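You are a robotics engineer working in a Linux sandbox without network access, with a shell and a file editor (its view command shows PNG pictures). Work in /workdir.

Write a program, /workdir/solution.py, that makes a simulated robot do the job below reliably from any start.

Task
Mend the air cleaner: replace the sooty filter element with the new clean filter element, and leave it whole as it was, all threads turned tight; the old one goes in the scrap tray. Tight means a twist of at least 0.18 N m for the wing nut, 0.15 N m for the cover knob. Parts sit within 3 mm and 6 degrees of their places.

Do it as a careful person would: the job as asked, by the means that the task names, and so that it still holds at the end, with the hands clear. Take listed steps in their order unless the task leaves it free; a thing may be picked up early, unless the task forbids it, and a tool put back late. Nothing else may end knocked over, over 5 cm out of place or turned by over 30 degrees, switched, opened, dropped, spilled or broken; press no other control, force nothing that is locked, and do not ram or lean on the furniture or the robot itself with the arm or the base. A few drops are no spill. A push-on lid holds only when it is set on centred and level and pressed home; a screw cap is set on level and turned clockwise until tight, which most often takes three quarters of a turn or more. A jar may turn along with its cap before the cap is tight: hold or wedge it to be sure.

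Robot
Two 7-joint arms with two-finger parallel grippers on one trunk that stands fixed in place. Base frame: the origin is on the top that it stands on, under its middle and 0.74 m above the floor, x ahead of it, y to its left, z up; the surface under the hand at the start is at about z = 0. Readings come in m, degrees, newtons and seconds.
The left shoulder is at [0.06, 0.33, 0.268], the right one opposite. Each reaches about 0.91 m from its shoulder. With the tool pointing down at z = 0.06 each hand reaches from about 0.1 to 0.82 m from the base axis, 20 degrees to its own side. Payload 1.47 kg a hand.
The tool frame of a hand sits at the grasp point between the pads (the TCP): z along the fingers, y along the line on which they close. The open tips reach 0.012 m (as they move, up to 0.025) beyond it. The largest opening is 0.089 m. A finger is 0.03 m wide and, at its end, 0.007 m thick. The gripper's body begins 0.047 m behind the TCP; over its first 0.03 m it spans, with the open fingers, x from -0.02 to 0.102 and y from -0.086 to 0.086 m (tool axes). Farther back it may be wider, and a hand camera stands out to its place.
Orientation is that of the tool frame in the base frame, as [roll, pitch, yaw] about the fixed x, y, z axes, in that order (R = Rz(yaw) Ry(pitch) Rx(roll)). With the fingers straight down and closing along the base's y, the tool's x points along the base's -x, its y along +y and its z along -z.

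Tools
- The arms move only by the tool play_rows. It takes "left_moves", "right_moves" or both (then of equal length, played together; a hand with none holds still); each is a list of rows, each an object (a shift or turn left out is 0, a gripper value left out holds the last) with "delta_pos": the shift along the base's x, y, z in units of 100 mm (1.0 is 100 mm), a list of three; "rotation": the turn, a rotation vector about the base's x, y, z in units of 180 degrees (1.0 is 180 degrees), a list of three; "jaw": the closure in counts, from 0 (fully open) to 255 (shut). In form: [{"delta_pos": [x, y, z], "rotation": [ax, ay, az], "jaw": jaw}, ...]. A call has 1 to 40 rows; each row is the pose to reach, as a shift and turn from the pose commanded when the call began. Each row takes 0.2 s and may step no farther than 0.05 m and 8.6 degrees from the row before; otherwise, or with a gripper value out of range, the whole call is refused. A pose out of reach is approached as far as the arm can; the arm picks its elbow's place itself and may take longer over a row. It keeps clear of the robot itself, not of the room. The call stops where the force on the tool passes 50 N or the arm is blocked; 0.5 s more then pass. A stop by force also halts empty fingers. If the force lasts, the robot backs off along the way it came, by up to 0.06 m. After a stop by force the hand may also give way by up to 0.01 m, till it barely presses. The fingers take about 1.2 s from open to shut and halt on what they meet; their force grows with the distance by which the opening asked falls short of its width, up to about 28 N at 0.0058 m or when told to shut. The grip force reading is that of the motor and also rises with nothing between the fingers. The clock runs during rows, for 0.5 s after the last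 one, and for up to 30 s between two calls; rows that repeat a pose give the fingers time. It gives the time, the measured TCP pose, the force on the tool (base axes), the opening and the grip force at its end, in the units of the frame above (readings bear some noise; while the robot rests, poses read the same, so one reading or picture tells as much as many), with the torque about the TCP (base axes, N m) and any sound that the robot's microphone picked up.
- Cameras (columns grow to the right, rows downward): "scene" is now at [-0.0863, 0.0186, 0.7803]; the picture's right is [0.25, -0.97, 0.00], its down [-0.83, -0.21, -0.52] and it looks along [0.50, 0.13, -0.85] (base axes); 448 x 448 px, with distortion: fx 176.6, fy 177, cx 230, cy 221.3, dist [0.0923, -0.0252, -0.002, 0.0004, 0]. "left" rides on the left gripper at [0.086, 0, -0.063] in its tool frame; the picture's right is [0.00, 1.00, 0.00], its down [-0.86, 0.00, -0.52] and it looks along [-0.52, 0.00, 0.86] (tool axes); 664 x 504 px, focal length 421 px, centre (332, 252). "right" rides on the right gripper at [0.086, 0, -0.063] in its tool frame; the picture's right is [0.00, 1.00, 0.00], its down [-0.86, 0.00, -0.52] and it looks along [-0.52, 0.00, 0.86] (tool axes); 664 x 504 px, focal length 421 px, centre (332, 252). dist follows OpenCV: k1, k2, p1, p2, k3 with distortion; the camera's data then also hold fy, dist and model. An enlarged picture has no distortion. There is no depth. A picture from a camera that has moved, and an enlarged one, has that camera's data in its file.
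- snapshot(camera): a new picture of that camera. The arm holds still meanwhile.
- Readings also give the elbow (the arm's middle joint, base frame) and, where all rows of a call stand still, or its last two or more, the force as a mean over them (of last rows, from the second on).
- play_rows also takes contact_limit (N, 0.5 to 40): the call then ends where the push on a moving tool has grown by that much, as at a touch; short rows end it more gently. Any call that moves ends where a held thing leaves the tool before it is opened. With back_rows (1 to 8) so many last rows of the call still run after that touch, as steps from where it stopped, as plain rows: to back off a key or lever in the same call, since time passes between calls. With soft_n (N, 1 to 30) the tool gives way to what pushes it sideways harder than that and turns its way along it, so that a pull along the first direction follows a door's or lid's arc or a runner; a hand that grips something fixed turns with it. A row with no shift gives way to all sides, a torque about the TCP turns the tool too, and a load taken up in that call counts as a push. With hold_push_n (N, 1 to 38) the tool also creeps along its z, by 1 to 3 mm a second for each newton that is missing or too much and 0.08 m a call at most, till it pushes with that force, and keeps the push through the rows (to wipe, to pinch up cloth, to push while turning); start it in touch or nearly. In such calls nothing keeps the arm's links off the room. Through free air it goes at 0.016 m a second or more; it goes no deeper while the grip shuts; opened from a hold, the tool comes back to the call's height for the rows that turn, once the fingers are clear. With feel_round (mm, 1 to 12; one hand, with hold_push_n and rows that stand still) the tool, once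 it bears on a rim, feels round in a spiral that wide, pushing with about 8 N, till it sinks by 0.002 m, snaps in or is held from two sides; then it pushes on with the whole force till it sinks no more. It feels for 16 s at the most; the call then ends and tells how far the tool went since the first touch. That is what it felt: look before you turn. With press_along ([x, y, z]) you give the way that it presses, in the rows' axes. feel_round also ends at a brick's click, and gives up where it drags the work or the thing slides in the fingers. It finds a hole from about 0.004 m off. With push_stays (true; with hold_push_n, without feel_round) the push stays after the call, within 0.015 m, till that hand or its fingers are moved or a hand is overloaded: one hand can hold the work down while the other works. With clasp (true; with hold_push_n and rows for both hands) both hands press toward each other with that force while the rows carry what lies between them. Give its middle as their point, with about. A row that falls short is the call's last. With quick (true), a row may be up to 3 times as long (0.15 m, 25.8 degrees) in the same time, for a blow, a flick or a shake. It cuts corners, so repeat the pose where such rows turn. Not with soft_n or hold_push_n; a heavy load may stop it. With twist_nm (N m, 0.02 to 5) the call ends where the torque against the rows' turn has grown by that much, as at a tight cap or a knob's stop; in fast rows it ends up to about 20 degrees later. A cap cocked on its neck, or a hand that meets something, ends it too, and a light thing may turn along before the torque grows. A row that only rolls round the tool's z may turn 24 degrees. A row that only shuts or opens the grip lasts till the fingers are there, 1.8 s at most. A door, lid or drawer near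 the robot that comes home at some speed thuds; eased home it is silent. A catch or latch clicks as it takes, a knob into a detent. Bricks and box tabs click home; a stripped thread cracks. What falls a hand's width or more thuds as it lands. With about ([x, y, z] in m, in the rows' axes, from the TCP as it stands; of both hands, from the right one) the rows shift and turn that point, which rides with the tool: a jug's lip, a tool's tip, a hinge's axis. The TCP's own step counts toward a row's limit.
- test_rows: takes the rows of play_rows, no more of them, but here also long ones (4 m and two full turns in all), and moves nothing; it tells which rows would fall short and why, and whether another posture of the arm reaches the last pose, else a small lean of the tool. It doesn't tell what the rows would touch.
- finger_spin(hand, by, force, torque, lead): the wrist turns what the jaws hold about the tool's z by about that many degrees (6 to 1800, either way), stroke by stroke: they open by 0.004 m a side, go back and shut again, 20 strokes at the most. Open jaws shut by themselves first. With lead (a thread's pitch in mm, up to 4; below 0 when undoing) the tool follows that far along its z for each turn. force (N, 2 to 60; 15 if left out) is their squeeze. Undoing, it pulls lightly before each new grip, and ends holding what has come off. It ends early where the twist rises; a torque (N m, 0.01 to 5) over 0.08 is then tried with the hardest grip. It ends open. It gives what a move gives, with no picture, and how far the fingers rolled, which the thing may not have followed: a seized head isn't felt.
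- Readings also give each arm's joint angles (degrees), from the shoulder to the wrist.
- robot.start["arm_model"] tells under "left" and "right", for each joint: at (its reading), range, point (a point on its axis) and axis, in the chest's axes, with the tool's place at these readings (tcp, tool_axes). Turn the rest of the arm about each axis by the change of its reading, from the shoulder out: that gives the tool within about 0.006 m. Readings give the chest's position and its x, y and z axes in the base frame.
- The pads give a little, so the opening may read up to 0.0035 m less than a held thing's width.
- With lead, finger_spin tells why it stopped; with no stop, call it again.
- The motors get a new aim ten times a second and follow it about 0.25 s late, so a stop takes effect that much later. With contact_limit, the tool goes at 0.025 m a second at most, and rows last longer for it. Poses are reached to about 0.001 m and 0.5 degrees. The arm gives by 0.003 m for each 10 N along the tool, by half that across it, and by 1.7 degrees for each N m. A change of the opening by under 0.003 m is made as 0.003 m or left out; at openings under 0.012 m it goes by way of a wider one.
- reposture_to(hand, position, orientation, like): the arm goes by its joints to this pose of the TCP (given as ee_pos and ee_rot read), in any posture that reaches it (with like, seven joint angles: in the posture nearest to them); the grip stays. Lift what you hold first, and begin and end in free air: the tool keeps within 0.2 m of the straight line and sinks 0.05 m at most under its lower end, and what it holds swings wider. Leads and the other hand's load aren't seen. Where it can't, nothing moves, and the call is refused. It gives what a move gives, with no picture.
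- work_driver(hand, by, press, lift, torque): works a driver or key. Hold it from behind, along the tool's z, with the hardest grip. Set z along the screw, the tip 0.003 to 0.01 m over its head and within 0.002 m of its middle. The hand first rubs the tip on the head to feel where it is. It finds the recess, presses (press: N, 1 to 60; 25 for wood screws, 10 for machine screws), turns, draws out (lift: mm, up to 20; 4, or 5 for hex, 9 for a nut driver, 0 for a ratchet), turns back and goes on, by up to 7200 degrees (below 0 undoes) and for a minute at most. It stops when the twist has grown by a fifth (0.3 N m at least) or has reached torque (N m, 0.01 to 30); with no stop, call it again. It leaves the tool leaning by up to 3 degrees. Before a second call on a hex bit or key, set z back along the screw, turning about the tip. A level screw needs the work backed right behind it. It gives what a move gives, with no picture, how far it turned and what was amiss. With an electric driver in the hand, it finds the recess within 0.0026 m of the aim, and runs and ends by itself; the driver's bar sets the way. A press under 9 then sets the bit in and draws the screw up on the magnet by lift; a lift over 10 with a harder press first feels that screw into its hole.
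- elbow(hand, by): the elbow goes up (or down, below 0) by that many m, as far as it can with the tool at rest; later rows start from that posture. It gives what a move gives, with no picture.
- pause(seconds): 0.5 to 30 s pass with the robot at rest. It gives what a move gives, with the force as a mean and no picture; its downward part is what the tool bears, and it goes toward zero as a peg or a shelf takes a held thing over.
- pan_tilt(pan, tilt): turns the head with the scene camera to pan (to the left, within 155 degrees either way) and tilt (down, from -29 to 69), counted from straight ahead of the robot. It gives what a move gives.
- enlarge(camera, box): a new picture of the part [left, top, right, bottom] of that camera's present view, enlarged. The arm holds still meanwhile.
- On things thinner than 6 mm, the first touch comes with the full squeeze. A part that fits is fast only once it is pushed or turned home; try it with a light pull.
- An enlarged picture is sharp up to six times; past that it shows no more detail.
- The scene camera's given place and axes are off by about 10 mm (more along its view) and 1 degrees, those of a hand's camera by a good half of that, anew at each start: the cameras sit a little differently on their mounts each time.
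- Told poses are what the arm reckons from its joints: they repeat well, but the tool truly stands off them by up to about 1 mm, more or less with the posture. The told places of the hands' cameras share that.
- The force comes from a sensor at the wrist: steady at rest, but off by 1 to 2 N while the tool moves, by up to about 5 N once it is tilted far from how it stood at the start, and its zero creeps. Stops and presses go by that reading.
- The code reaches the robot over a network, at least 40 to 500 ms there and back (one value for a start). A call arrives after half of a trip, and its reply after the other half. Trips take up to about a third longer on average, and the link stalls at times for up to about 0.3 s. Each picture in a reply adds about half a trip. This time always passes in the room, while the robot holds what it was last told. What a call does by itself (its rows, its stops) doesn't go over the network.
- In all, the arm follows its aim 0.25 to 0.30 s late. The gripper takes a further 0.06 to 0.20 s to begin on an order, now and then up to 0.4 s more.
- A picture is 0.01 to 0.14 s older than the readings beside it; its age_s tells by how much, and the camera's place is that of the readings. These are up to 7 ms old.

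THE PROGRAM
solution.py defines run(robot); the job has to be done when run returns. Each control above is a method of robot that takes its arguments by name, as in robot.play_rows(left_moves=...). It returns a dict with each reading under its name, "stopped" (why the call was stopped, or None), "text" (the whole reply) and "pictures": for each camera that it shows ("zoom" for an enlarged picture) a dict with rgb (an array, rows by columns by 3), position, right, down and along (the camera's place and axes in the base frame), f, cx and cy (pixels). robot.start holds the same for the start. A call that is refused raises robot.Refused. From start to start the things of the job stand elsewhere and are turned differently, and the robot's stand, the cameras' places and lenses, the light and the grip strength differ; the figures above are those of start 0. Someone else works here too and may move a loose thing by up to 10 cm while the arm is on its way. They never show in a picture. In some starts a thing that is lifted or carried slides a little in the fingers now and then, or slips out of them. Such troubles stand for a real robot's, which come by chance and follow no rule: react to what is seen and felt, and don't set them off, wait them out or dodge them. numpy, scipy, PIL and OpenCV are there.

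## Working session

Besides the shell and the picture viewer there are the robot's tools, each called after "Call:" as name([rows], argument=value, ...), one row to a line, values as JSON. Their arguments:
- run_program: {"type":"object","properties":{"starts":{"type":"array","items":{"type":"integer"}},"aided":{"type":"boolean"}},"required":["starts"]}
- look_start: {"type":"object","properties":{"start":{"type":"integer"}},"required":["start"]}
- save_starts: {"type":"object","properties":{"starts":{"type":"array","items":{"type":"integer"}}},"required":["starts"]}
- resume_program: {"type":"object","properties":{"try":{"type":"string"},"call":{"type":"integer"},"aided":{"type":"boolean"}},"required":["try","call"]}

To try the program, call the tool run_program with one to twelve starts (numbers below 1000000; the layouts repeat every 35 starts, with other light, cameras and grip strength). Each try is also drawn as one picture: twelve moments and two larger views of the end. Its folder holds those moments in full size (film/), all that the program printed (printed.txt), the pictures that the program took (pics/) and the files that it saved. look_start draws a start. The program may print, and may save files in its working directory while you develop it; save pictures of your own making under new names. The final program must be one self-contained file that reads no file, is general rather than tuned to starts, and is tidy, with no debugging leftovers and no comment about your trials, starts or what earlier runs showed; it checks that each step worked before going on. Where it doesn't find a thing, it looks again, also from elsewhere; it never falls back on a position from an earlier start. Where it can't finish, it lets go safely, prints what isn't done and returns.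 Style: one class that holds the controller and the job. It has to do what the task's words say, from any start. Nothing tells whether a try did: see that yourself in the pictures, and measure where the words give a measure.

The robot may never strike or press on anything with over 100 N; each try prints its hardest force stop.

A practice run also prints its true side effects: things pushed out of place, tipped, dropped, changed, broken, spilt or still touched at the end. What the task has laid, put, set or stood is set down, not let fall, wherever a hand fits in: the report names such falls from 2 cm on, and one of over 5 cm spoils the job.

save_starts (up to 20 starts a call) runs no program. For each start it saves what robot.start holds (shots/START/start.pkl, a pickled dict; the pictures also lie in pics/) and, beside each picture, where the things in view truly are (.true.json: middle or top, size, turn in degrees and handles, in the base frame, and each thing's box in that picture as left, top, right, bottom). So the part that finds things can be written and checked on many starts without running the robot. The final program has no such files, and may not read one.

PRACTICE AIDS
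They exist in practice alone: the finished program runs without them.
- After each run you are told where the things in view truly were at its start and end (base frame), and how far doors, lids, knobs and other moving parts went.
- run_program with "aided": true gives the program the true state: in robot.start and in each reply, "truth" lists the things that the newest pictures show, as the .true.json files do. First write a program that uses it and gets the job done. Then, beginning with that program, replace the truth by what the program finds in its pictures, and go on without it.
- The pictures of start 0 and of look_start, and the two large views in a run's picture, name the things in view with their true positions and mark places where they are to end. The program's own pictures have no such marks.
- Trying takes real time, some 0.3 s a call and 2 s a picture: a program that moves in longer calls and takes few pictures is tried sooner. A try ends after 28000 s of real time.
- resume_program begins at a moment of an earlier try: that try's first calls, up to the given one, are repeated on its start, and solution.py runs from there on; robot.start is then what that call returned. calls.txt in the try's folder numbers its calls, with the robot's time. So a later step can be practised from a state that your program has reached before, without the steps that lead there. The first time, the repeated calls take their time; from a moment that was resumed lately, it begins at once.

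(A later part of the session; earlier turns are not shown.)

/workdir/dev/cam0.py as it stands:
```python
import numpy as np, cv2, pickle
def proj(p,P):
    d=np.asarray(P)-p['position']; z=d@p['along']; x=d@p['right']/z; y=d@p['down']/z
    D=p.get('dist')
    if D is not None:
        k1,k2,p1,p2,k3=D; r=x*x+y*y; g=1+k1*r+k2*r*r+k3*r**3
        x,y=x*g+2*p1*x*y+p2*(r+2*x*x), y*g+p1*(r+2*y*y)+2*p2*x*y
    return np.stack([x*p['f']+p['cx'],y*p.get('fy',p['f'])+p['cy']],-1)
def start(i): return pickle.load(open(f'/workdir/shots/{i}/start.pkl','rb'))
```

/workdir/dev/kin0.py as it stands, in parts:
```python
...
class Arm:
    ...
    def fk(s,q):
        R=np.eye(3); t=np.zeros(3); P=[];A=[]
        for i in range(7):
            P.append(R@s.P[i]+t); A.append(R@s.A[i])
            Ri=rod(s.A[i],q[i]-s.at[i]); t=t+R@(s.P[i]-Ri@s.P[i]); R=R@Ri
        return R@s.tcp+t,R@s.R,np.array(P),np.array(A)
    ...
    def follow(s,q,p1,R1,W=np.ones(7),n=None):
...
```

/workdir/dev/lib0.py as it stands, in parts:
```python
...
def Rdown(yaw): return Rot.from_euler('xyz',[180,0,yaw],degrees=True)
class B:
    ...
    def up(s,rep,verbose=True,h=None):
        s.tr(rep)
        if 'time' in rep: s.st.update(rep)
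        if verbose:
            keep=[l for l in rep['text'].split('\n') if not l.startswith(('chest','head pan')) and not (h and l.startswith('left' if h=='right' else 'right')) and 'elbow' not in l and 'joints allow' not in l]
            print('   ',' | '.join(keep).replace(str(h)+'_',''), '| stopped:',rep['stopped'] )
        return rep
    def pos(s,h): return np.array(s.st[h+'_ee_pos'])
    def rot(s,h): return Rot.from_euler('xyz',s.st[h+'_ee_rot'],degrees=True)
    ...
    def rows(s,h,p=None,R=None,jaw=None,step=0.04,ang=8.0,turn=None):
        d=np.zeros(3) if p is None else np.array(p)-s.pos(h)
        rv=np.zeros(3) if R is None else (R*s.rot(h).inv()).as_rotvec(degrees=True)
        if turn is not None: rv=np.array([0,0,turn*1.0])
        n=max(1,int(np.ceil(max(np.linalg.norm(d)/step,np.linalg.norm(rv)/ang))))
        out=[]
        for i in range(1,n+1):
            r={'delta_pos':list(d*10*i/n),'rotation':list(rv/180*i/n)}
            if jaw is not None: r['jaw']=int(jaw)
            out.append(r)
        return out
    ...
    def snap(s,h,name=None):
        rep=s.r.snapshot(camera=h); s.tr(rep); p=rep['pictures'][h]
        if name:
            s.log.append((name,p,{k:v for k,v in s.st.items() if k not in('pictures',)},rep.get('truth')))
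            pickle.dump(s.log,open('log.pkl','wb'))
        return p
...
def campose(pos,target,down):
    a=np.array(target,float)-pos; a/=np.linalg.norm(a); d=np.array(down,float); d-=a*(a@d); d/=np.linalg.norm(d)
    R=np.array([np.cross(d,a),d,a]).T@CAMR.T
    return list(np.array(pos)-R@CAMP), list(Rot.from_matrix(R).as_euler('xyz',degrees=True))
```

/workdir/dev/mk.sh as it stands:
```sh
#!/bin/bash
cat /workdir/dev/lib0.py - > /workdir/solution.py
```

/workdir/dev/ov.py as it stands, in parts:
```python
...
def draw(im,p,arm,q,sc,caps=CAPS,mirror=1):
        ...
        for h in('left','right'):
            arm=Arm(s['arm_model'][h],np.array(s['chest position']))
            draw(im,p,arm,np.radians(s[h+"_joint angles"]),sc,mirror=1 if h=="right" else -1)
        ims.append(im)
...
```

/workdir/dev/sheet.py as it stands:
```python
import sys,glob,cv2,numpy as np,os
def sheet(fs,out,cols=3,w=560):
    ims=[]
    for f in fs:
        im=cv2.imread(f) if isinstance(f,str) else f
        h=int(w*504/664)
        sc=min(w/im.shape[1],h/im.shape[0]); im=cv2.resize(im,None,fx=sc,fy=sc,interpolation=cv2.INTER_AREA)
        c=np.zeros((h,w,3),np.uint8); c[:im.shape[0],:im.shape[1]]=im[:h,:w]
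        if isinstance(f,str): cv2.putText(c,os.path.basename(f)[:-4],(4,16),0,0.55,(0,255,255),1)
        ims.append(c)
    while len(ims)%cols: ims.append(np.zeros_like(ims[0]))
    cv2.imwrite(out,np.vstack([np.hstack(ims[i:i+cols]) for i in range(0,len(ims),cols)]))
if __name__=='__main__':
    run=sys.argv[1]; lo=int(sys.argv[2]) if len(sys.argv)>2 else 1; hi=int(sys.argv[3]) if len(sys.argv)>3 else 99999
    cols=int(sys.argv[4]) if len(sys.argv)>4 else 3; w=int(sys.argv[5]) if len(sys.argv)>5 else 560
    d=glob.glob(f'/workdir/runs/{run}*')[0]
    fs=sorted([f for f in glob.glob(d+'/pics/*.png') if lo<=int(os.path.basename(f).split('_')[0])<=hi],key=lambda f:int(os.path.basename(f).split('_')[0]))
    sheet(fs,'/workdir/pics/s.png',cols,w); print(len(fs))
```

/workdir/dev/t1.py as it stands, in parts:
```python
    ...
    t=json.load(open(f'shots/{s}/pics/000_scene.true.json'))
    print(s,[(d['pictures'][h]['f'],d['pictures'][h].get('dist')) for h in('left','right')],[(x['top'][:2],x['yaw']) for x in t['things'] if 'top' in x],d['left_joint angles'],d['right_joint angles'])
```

View /workdir/pics/s.png

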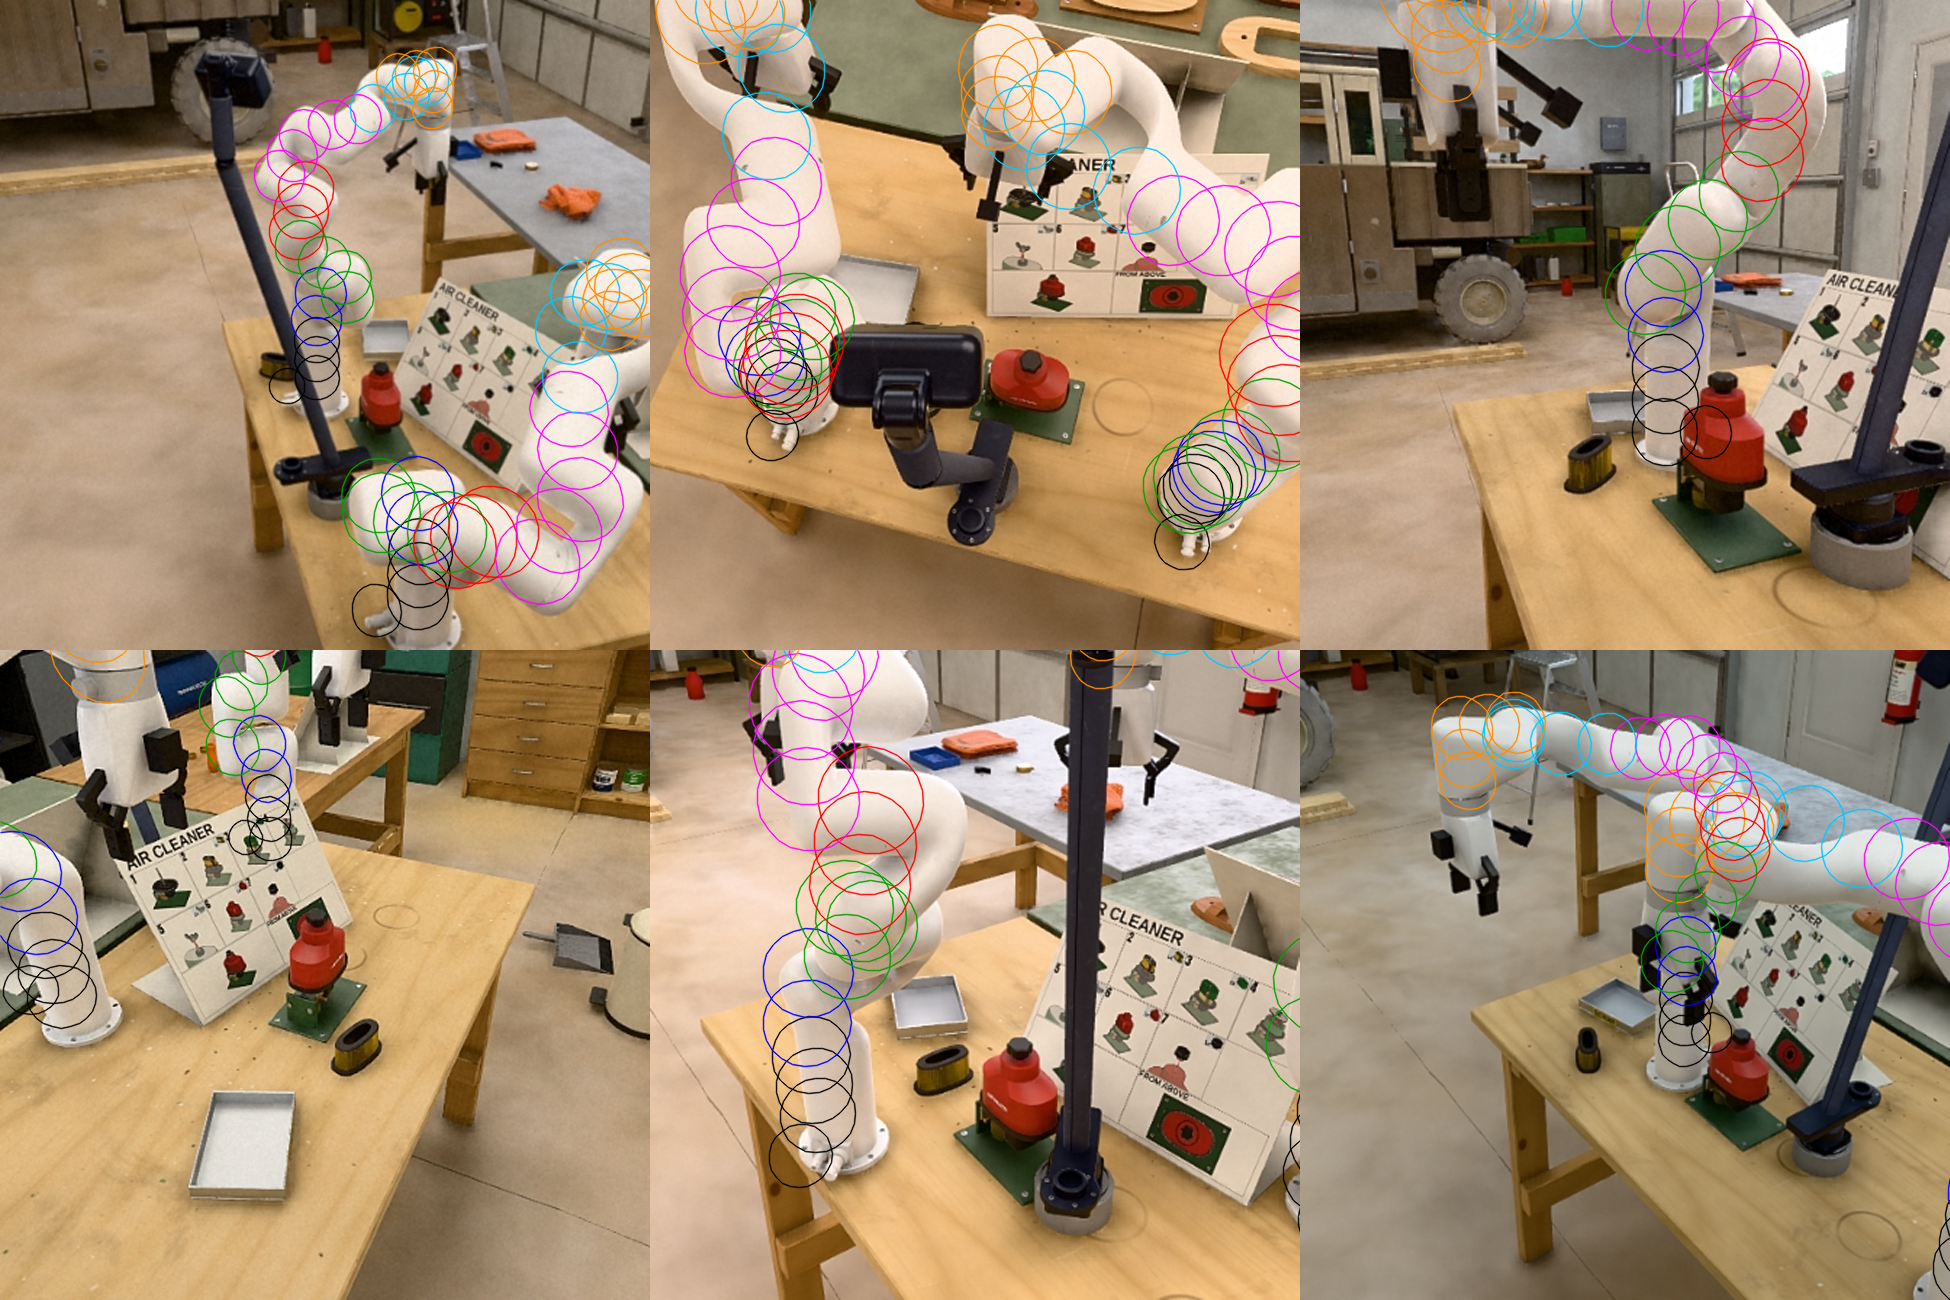

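```bash
cd /workdir; (cat dev/kin0.py | sed '1,3d'; cat <<'E'
import sys,time,os
def run(robot):
    sys.stdout=open('out.txt','w',buffering=1)
    print(os.getcwd(), os.path.exists('/workdir/dev/lib0.py'), os.cpu_count())
    b=B(robot); s=robot.start
    A={h:Arm(s['arm_model'][h],np.array(s['chest position'])) for h in('left','right')}
    def joint(h,qd):
        p,R,_,_=A[h].fk(np.radians(qd)); t0=b.st['time']; q0=np.array(b.st[h+'_joint angles'])
        try:
            b.up(robot.reposture_to(hand=h,position=[float(x) for x in p],orientation=[float(x) for x in Rot.from_matrix(R).as_euler('xyz',degrees=True)],like=[float(x) for x in qd]),False)
            print(h,'asked',np.round(qd,1),'got',b.st[h+'_joint angles'],'dt',round(b.st['time']-t0,2),'maxd',np.abs(q0-qd).max().round(1),'perr',(b.pos(h)-p).round(4), b.st['text'].split('\n')[0][:100]); return True
        except robot.Refused as e: print(h,'refused',np.round(qd,1),e); return False
    def cam(h,pos,target,down):
        p,o=campose(np.array(pos),target,down); q=np.radians(b.st[h+'_joint angles']); R1=Rot.from_euler('xyz',o,degrees=True).as_matrix()
        best=None; rng=np.random.default_rng(0)
        for k in range(25):
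            q1=A[h].follow(q+rng.normal(0,0.7,7)*(k>0),np.array(p),R1,n=12); q1=(q1+np.pi)%(2*np.pi)-np.pi
            pp,RR,P,_=A[h].fk(q1)
            if np.linalg.norm(pp-p)<0.002 and np.all(q1>A[h].lim[:,0]+0.1) and np.all(q1<A[h].lim[:,1]-0.1) and P[3,2]>0.35:
                if best is None or np.abs(q1-q).sum()<np.abs(best-q).sum(): best=q1
        if best is None: print('no ik',pos); return False
        q0=np.array(b.st[h+'_joint angles']); q1=np.degrees(best); n=int(np.abs(q1-q0).max()//50)+1
        return all(joint(h,q0+(q1-q0)*k/n) for k in range(1,n+1))
    joint('right',np.array([-30,0,0,90,0,90,-120.])); joint('right',np.array([0,0,0,90,0,90,-90.]))
    if cam('left',[0.25,0.3,0.5],[0.25,-0.33,0.45],[0,0,1]): b.snap('left','side')
    if cam('left',[0.25,-0.1,0.95],[0.25,-0.33,0.6],[0,-1,0]): b.snap('left','top')
    if cam('left',[0.6,0.1,0.5],[0.06,-0.33,0.4],[0,0,1]): b.snap('left','front')
    if cam('left',[0.55,0.1,0.45],[-0.05,0,0.3],[0,0,1]): b.snap('left','mast')
    q0=np.array(b.st['left_joint angles']); q1=np.array([0,0,0,90,0,90,90.])
    for k in (1,2,3): joint('left',q0+(q1-q0)*k/3)
    if cam('right',[0.25,-0.3,0.5],[0.25,0.33,0.45],[0,0,1]): b.snap('right','lside')
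    if cam('right',[0.25,0.1,0.95],[0.25,0.33,0.6],[0,1,0]): b.snap('right','ltop')
    if cam('right',[0.6,-0.1,0.5],[0.06,0.33,0.4],[0,0,1]): b.snap('right','lfront')
    q0=np.array(b.st['right_joint angles']); q1=np.array([40,0,0,80,0,80,-100.])
    for k in (1,2,3): joint('right',q0+(q1-q0)*k/3)
    joint('left',np.array([-80,0,0,90,0,90,90.]))
    for nm,tgt,yaw in(('mast',(-0.06,0,0.2),90),('mastcam',(-0.06,0,0.2),180),('column',(0.06,0.33,0.06),0),('own',(0.06,-0.33,0.06),90)):
        p0=b.pos('right'); tgt=np.array(tgt); d=tgt+[0.2,0,0]-p0; rv=(Rdown(yaw)*b.rot('right').inv()).as_rotvec(degrees=True)
        rows=[{'delta_pos':list(d*10),'rotation':list(rv/180)}]+[{'delta_pos':list((d-[0.01*k,0,0])*10),'rotation':list(rv/180)} for k in range(1,17)]
        print(nm,robot.test_rows(right_moves=rows)['text'][:900])
E
) | dev/mk.sh
```

```text
(no output)
```

Call:
run_program(starts=[29], aided=true)

```text
start 29: the program ran to its end; ended at 37 s after 25 calls; force stops 0; side effects: none; picture: runs/016_start29/film.png
truly, at the start (base frame, m): clean filter element middle [0.258, -0.117, 0.024], turned 179.0 degrees; filter cover middle [0.1, 0.18, 0.123], turned 90.0 degrees; cover knob middle [0.1, 0.18, 0.176], turned 90.0 degrees; scrap tray top [0.128, -0.048, 0.004], turned 92.0 degrees
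truly, at the end (base frame, m): clean filter element middle [0.258, -0.117, 0.024], turned 179.0 degrees; filter cover middle [0.1, 0.18, 0.123], turned 90.0 degrees; cover knob middle [0.1, 0.18, 0.176], turned 90.0 degrees; scrap tray top [0.128, -0.048, 0.004], turned 92.0 degrees
```

```bash
cd /workdir; cut -c1-700 runs/016_start29/out.txt; cat > dev/ov2.py <<'E'
import sys; sys.path.insert(0,'/workdir/dev')
from ov import *
CAPS=[(0,(0,0,-0.22),(0,0,-0.12),0.05,3),(0,(-0.07,0,-0.23),(-0.07,0,-0.23),0.04,1),
(1,(0,0,-0.07),(0,0.01,0),0.055,2),
(2,(0,0.085,0),(0,0.085,0.08),0.055,2),(2,(0,0.04,0.125),(0,0,0.17),0.052,2),
(3,(0,0,0.22),(0.0525,0,0.293),0.052,3),
(4,(0.0525,-0.07,0.293),(0.11,-0.065,0.225),0.048,3),(4,(0.125,-0.03,0.18),(0.13,0,0.14),0.045,2),
(5,(0.13,0,0.09),(0.13,-0.06,0.02),0.04,3),(5,(0.13,-0.055,-0.0495),(0.13,0.0,-0.0495),0.044,2),
(6,(0.13,0.0,-0.0495),(0.206,0,-0.045),0.044,3),(6,(0.206,0,-0.09),(0.206,0,-0.125),0.042,2)]
s=start(29); ims=[]
for n,p,st,tr in pickle.load(open('/workdir/runs/016_start29/log.pkl','rb')):
    if n=='mast': continue
    im=p['rgb'][...,::-1].copy(); h='left' if n[0]=='l' else 'right'
    draw(im,p,Arm(s['arm_model'][h],np.array(s['chest position'])),np.radians(st[h+'_joint angles']),1,CAPS)
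    ims.append(im[::-1,::-1].copy())
from sheet import sheet
sheet(ims,'/workdir/pics/s.png',3,664)
E
python3 dev/ov2.py
```

```text
/workdir/runs/016_start29 True 2
right asked [ -30.    0.    0.   90.    0.   90. -120.] got [-0.8, -0.3, -29.2, 90.4, 0.0, 89.7, -120.2] dt 2.3 maxd 69.0 perr [-0.0004 -0.0004 -0.0004] time: 2.3
right asked [  0.   0.   0.  90.   0.  90. -90.] got [13.3, -0.1, -13.1, 90.2, -0.2, 89.9, -90.0] dt 1.3 maxd 30.2 perr [-0.      0.0008  0.0001] time: 3.6
left asked [ 71.2 -53.6 -33.7 119.1 -21.7 100.2 -93.3] got [69.0, -52.5, -33.2, 119.2, -20.5, 99.5, -94.9] dt 2.1 maxd 47.4 perr [ 0.      0.0004 -0.    ] time: 5.7
left asked [ 71.4 -57.8 -32.4 120.6 -16.7  95.9 -45.9] got [68.8, -56.5, -31.8, 120.9, -15.1, 95.1, -47.9] dt 1.7 maxd 49.0 perr [ 0.0001 -0.0003  0.0001] time: 7.4
left asked [ 71.6 -62.  -31.1 122.2 -11.7  91.6   1.5] got [68.1, -60.2, -30.5, 122.4, -9.3, 90.9, -1.1] dt 1.7 maxd 49.4 perr [ 0.0001  0.0001 -0.0004] time: 9.1
left asked [ 71.8 -66.2 -29.7 123.8  -6.7  87.3  48.9] got [67.2, -63.8, -29.2, 123.9, -3.1, 86.9, 45.1] dt 1.7 maxd 50.0 perr [-0.0001 -0.0003 -0.0003] time: 10.8
left asked [ 72.  -70.4 -28.4 125.4  -1.6  83.   96.2] got [57.6, -63.4, -26.6, 125.2, 9.6, 84.0, 84.4] dt 1.5 maxd 51.1 perr [ 0.      0.0003 -0.0003] time: 12.3
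left asked [ 72.2 -74.6 -27.1 126.9   3.4  78.7 143.6] got [57.2, -67.5, -26.1, 126.5, 16.0, 81.1, 131.4] dt 1.7 maxd 59.2 perr [-0.0003  0.0003  0.0002] time: 14.0
no ik [0.25, -0.1, 0.95]
no ik [0.6, 0.1, 0.5]
no ik [0.55, 0.1, 0.45]
left asked [ 38.1 -45.  -17.4 114.3  10.7  84.1 117.6] got [37.3, -44.7, -17.2, 114.2, 11.3, 84.2, 117.1] dt 2.0 maxd 22.5 perr [ 0.0005  0.0002 -0.    ] time: 16.0
left asked [ 19.1 -22.5  -8.7 102.2   5.3  87.  103.8] got [19.9, -22.6, -9.4, 102.2, 5.2, 87.0, 104.0] dt 1.3 maxd 22.2 perr [-0.0001  0.0004 -0.0002] time: 17.3
left asked [-0.  0.  0. 90.  0. 90. 90.] got [2.8, -0.2, -2.8, 90.1, 0.1, 90.0, 89.9] dt 2.0 maxd 22.6 perr [-0.0007 -0.0003  0.0007] time: 19.3
right asked [ 12.8 -12.8 -13.7  98.3  10.9  92.7 -41.8] got [10.6, -12.8, -11.9, 98.5, 11.4, 92.6, -42.4] dt 1.9 maxd 48.3 perr [-0.0002  0.0001  0.0002] time: 21.2
right asked [ 12.5 -25.5 -14.2 106.5  21.7  95.5   6.4] got [11.6, -25.8, -13.5, 106.8, 21.9, 95.2, 6.3] dt 1.8 maxd 48.8 perr [-0.0003  0.0004 -0.0005] time: 23.0
right asked [ 12.1 -38.3 -14.8 114.6  32.6  98.3  54.7] got [11.2, -38.0, -14.4, 114.4, 33.0, 98.8, 54.2] dt 1.8 maxd 48.4 perr [-0.0002  0.0001  0.0001] time: 24.8
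right asked [ 11.7 -51.1 -15.3 122.8  43.4 101.1 103. ] got [10.3, -50.7, -14.8, 122.6, 44.0, 101.8, 102.4] dt 1.7 maxd 48.8 perr [0.0003 0.0003 0.0001] time: 26.5
no ik [0.25, 0.1, 0.95]
no ik [0.6, -0.1, 0.5]
right asked [ 20.2 -33.8  -9.9 108.4  29.3  94.5  34.9] got [20.9, -33.6, -10.4, 108.2, 29.2, 94.6, 34.9] dt 2.7 maxd 67.5 perr [ 0.0007 -0.0003 -0.0001] time: 29.2
right asked [ 30.1 -16.9  -4.9  94.2  14.7  87.3 -32.5] got [30.7, -16.9, -5.3, 94.2, 14.4, 87.2, -32.5] dt 2.1 maxd 67.4 perr [-0.0001  0.0003  0.    ] time: 31.3
right asked [  40.    0.    0.   80.    0.   80. -100.] got [39.8, 0.1, 0.3, 79.8, 0.0, 80.0, -100.0] dt 2.1 maxd 67.5 perr [0.0001 0.0009 0.0002] time: 33.4
left asked [-80.   0.   0.  90.   0.  90.  90.] got [-37.4, -0.5, -42.2, 90.6, -0.3, 89.5, 90.2] dt 3.0 maxd 82.7 perr [ 0.0009 -0.0003 -0.0006] time: 36.4
mast right hand would fall short: row 10, 11, 12, 13, 14, 15, 16, 17 (row 10: the arm would meet the robot's body; short by 0.013 m and 0.0 degrees; no clear posture reaches the last pose from here)
mastcam right hand would fall short: row 8, 9, 10, 11, 12, 13, 14, 15, 16, 17 (row 8: the arm would meet the robot's body; short by 0.01 m and 0.0 degrees; no clear posture reaches the last pose from here)
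column right hand would fall short: row 6, 7, 8, 9, 10, 11, 12, 13, 14, 15, 16, 17 (row 6: the arm would meet the other arm; short by 0.01 m and 0.0 degrees; no clear posture reaches the last pose from here)
own right hand would fall short: row 5, 6, 7, 8, 9, 10, 11, 12, 13, 14, 15, 16, 17 (row 5: joint 4 at its end (1 is at the shoulder); short by 0.006 m and 0.0 degrees; no clear posture reaches the last pose from here)
```

View /workdir/pics/s.png

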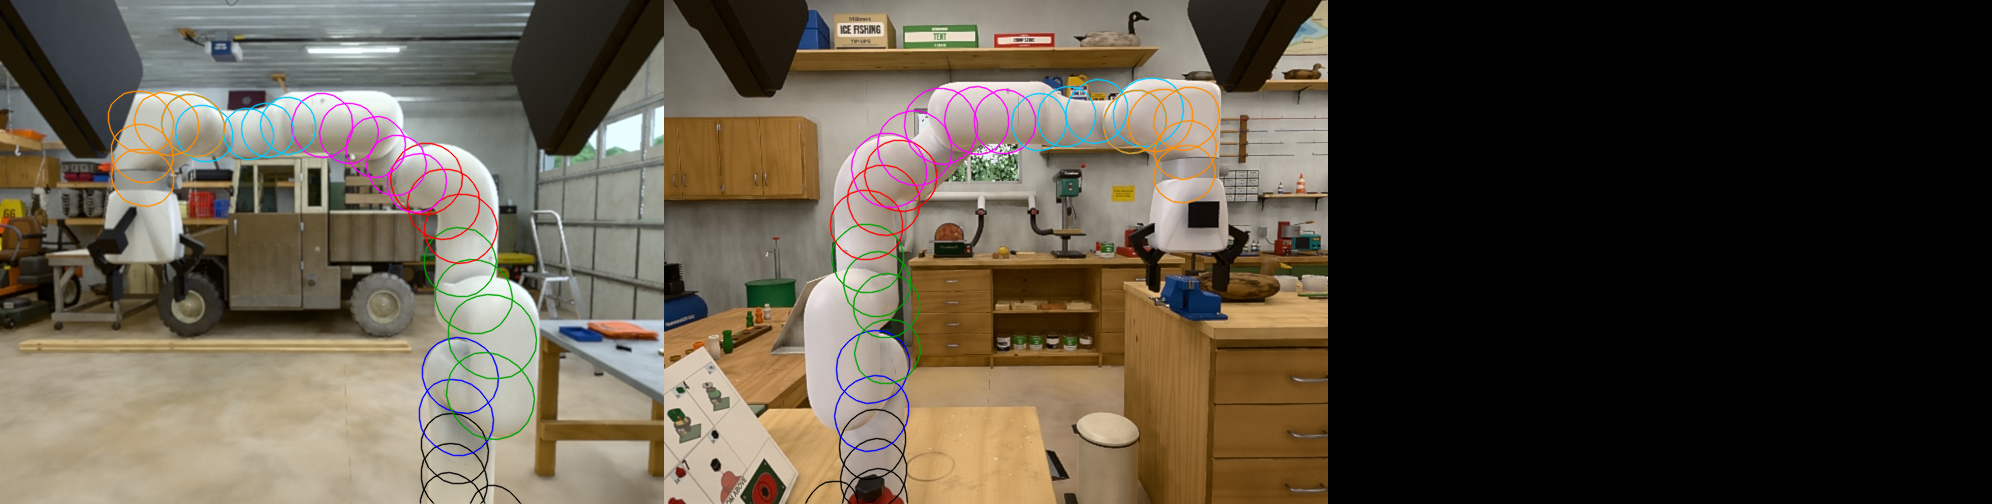

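```bash
cd /workdir; python3 - <<'E'
import pickle,numpy as np
for r in ('006','008','009','011','012','013','014'):
    L=pickle.load(open(f'runs/{r}_start7/log.pkl','rb'))
    for i,(n,p,st,tr) in enumerate(L):
        print(r,i,n,p['rgb'].shape[:2],round(p['f']),np.round(st['right_ee_pos'],3).tolist(),round(st['right_ee_rot'][2]),round(st['right_width'],3),end=' ; ')
    print()
L=pickle.load(open(f'runs/012_start7/log.pkl','rb'))
print(L[-1][3])
E
```

```text
006 0 a (504, 664) 421 [0.4, -0.12, 0.32] 180 0.089 ; 006 1 b (504, 664) 421 [0.4, -0.12, 0.23] 180 0.089 ; 006 2 c (504, 664) 421 [0.4, -0.12, 0.194] -180 0.054 ; 006 3 e (504, 664) 421 [0.4, -0.12, 0.194] -180 0.034 ; 006 4 f (504, 664) 421 [0.401, -0.12, 0.196] -131 0.05 ; 
008 0 knob_in_hand (504, 664) 421 [0.4, -0.12, 0.263] 179 0.03 ; 008 1 knob_down (504, 664) 421 [0.42, -0.28, 0.068] 180 0.05 ; 008 2 cover_noknob (504, 664) 421 [0.4, -0.12, 0.219] 180 0.089 ; 008 3 cover_noknob2 (504, 664) 421 [0.4, -0.121, 0.19] 180 0.075 ; 008 4 cover_grip (504, 664) 421 [0.4, -0.12, 0.17] -180 0.053 ; 008 5 cover_up (504, 664) 421 [0.4, -0.12, 0.291] -180 0.053 ; 008 6 cover_down (504, 664) 421 [0.36, 0.059, 0.153] 180 0.076 ; 008 7 nut180 (504, 664) 421 [0.4, -0.12, 0.231] -180 0.088 ; 008 8 nut135 (504, 664) 421 [0.4, -0.119, 0.23] 135 0.088 ; 008 9 nut90 (504, 664) 421 [0.4, -0.12, 0.23] 90 0.088 ; 
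009 0 nutzoom (504, 664) 1470 [0.4, -0.12, 0.22] -179 0.088 ; 009 1 side (504, 664) 421 [0.36, -0.12, 0.215] 180 0.088 ; 009 2 sidezoom (504, 664) 1212 [0.36, -0.12, 0.215] 180 0.088 ; 009 3 nutopen (504, 664) 421 [0.4, -0.12, 0.167] 0 0.054 ; 009 4 nutend (504, 664) 421 [0.401, -0.121, 0.169] 79 0.03 ; 
011 0 nutgrip (504, 664) 421 [0.401, -0.12, 0.167] 90 0.016 ; 011 1 nutend (504, 664) 421 [0.4, -0.12, 0.176] -180 0.015 ; 011 2 nutup (504, 664) 421 [0.4, -0.12, 0.226] -180 0.015 ; 011 3 stud (504, 664) 1270 [0.4, -0.12, 0.226] -180 0.015 ; 
012 0 nut_down (504, 664) 421 [0.37, -0.3, 0.078] -180 0.03 ; 012 1 plate0 (504, 664) 421 [0.401, -0.12, 0.209] 90 0.04 ; 012 2 plategrip (504, 664) 421 [0.4, -0.12, 0.156] 90 0.024 ; 012 3 plateup (504, 664) 421 [0.399, -0.12, 0.226] 90 0.024 ; 012 4 plate_down (504, 664) 421 [0.501, -0.0, 0.08] 90 0.04 ; 012 5 foam0 (504, 664) 421 [0.401, -0.12, 0.2] 150 0.075 ; 012 6 foamzoom (504, 664) 873 [0.401, -0.12, 0.2] 150 0.075 ; 012 7 foam1 (504, 664) 421 [0.4, -0.121, 0.199] 90 0.075 ; 012 8 foam2 (504, 664) 421 [0.4, -0.12, 0.128] 90 0.075 ; 012 9 foam3 (504, 664) 421 [0.4, -0.12, 0.128] 90 0.056 ; 012 10 foam4 (504, 664) 421 [0.4, -0.119, 0.145] 90 0.056 ; 
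013 0 foamup (504, 664) 421 [0.4, -0.12, 0.236] 90 0.056 ; 013 1 foam_down (504, 664) 421 [0.52, 0.129, 0.105] 90 0.074 ; 013 2 old0 (504, 664) 421 [0.399, -0.119, 0.21] 90 0.06 ; 013 3 oldgrip (504, 664) 421 [0.401, -0.12, 0.134] 90 0.04 ; 013 4 oldup (504, 664) 421 [0.4, -0.12, 0.244] 90 0.04 ; 013 5 old_down (504, 664) 421 [0.45, -0.434, 0.12] 114 0.06 ; 013 6 base0 (504, 664) 421 [0.4, -0.12, 0.21] 150 0.089 ; 013 7 basezoom (504, 664) 873 [0.4, -0.12, 0.21] 150 0.089 ; 013 8 base1 (504, 664) 421 [0.4, -0.121, 0.21] 90 0.089 ; 013 9 new0 (504, 664) 421 [0.512, -0.207, 0.109] 75 0.06 ; 013 10 newgrip (504, 664) 421 [0.512, -0.208, 0.056] 75 0.04 ; 013 11 newover (504, 664) 421 [0.4, -0.12, 0.245] 90 0.04 ; 013 12 newin (504, 664) 421 [0.4, -0.12, 0.134] 90 0.04 ; 013 13 newplaced (504, 664) 421 [0.4, -0.121, 0.21] 90 0.06 ; 013 14 foamover (504, 664) 421 [0.401, -0.12, 0.184] 90 0.033 ; 013 15 foamin (504, 664) 421 [0.401, -0.12, 0.178] 90 0.054 ; 013 16 foamplaced (504, 664) 421 [0.4, -0.12, 0.21] 90 0.075 ; 013 17 plateover (504, 664) 421 [0.4, -0.12, 0.21] 90 0.024 ; 013 18 platein (504, 664) 421 [0.4, -0.119, 0.157] 90 0.024 ; 013 19 plateplaced (504, 664) 421 [0.4, -0.121, 0.21] 90 0.04 ; 013 20 nutover (504, 664) 421 [0.401, -0.119, 0.208] -180 0.016 ; 
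014 0 nuton (504, 664) 421 [0.401, -0.12, 0.172] -180 0.016 ; 014 1 nutdone (504, 664) 421 [0.4, -0.12, 0.236] 139 0.03 ; 014 2 coverover (504, 664) 421 [0.4, -0.12, 0.28] 180 0.053 ; 014 3 coverover2 (504, 664) 421 [0.4, -0.12, 0.19] 180 0.053 ; 014 4 coverin (504, 664) 421 [0.4, -0.119, 0.171] -180 0.053 ; 014 5 knobover (504, 664) 421 [0.4, -0.12, 0.208] -180 0.031 ; 014 6 knobon (504, 664) 421 [0.4, -0.12, 0.201] -180 0.031 ; 014 7 done (504, 664) 421 [0.4, -0.121, 0.266] 147 0.05 ; 
[{'name': 'clean filter element', 'centre': [0.512, -0.208, 0.024], 'size': [0.1, 0.052, 0.048], 'yaw': -105.0, 'tilt': 0, 'foot_top_z': [0.0, 0.048]}, {'name': 'foam sleeve', 'centre': [0.399, -0.12, 0.12], 'size': [0.104, 0.056, 0.041], 'yaw': 90.0, 'tilt': 0, 'foot_top_z': [0.099, 0.14]}, {'name': 'filter plate', 'centre': [0.499, 0.0, 0.007], 'size': [0.1, 0.052, 0.013], 'yaw': 89.0, 'tilt': 0, 'foot_top_z': [0.0, 0.013]}, {'name': 'filter cover', 'centre': [0.36, 0.06, 0.045], 'size': [0.12, 0.072, 0.089], 'yaw': 90.0, 'tilt': 0, 'foot_top_z': [0.0, 0.089]}, {'name': 'wing nut', 'centre': [0.369, -0.299, 0.01], 'size': [0.04, 0.017, 0.02], 'yaw': 161.0, 'tilt': 0, 'foot_top_z': [0.0, 0.02]}, {'name': 'cover knob', 'centre': [0.42, -0.28, 0.009], 'size': [0.034, 0.031, 0.018], 'yaw': 116.0, 'tilt': 0, 'foot_top_z': [0.0, 0.018]}, {'name': 'sooty filter element', 'centre': [0.4, -0.12, 0.102], 'size': [0.1, 0.052, 0.048], 'yaw': 90.0, 'tilt': 0, 'foot_top_z': [0.078, 0.126]}, {'name': 'scrap tray', 'top': [0.45, -0.435, 0.004], 'size': [0.154, 0.114], 'yaw': 114.0}, {'name': 'air cleaner leaflet', 'centre': [0.202, -0.032, 0.133], 'size': [0.42, 0.193, 0.265], 'yaw': 78.0, 'tilt': 0, 'foot_top_z': [0.0, 0.265]}, {'name': 'scrap tray', 'centre': [0.45, -0.435, 0.013], 'size': [0.16, 0.12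, 0.026], 'yaw': 114.0, 'tilt': 0, 'foot_top_z': [0.0, 0.026]}]
```

```bash
cd /workdir; cat > dev/logs.py <<'E'
import pickle,numpy as np,cv2,sys
sys.path.insert(0,'/workdir/dev')
def old():
    D={}
    for r in ('006','008','009','011','012','013','014'):
        for n,p,st,tr in pickle.load(open(f'/workdir/runs/{r}_start7/log.pkl','rb')): D[n]=(p,st,tr)
    return D
E
python3 - <<'E'
import sys; sys.path.insert(0,'dev')
from logs import *; from sheet import sheet
D=old()
ims=[]
for n in 'a b knob_in_hand knob_down cover_noknob cover_up cover_down nut180 nut90 nutup nut_down plate0'.split():
    im=D[n][0]['rgb'][...,::-1].copy(); cv2.putText(im,n,(4,20),0,0.7,(255,255,0),2); ims.append(im)
sheet(ims,'pics/s.png',4,498)
ims=[]
for n in 'plateup plate_down foam1 foamup foam_down old0 oldup old_down base1 new0 newover basezoom'.split():
    im=D[n][0]['rgb'][...,::-1].copy(); cv2.putText(im,n,(4,20),0,0.7,(255,255,0),2); ims.append(im)
sheet(ims,'pics/s2.png',4,498)
E
```

```text
(no output)
```

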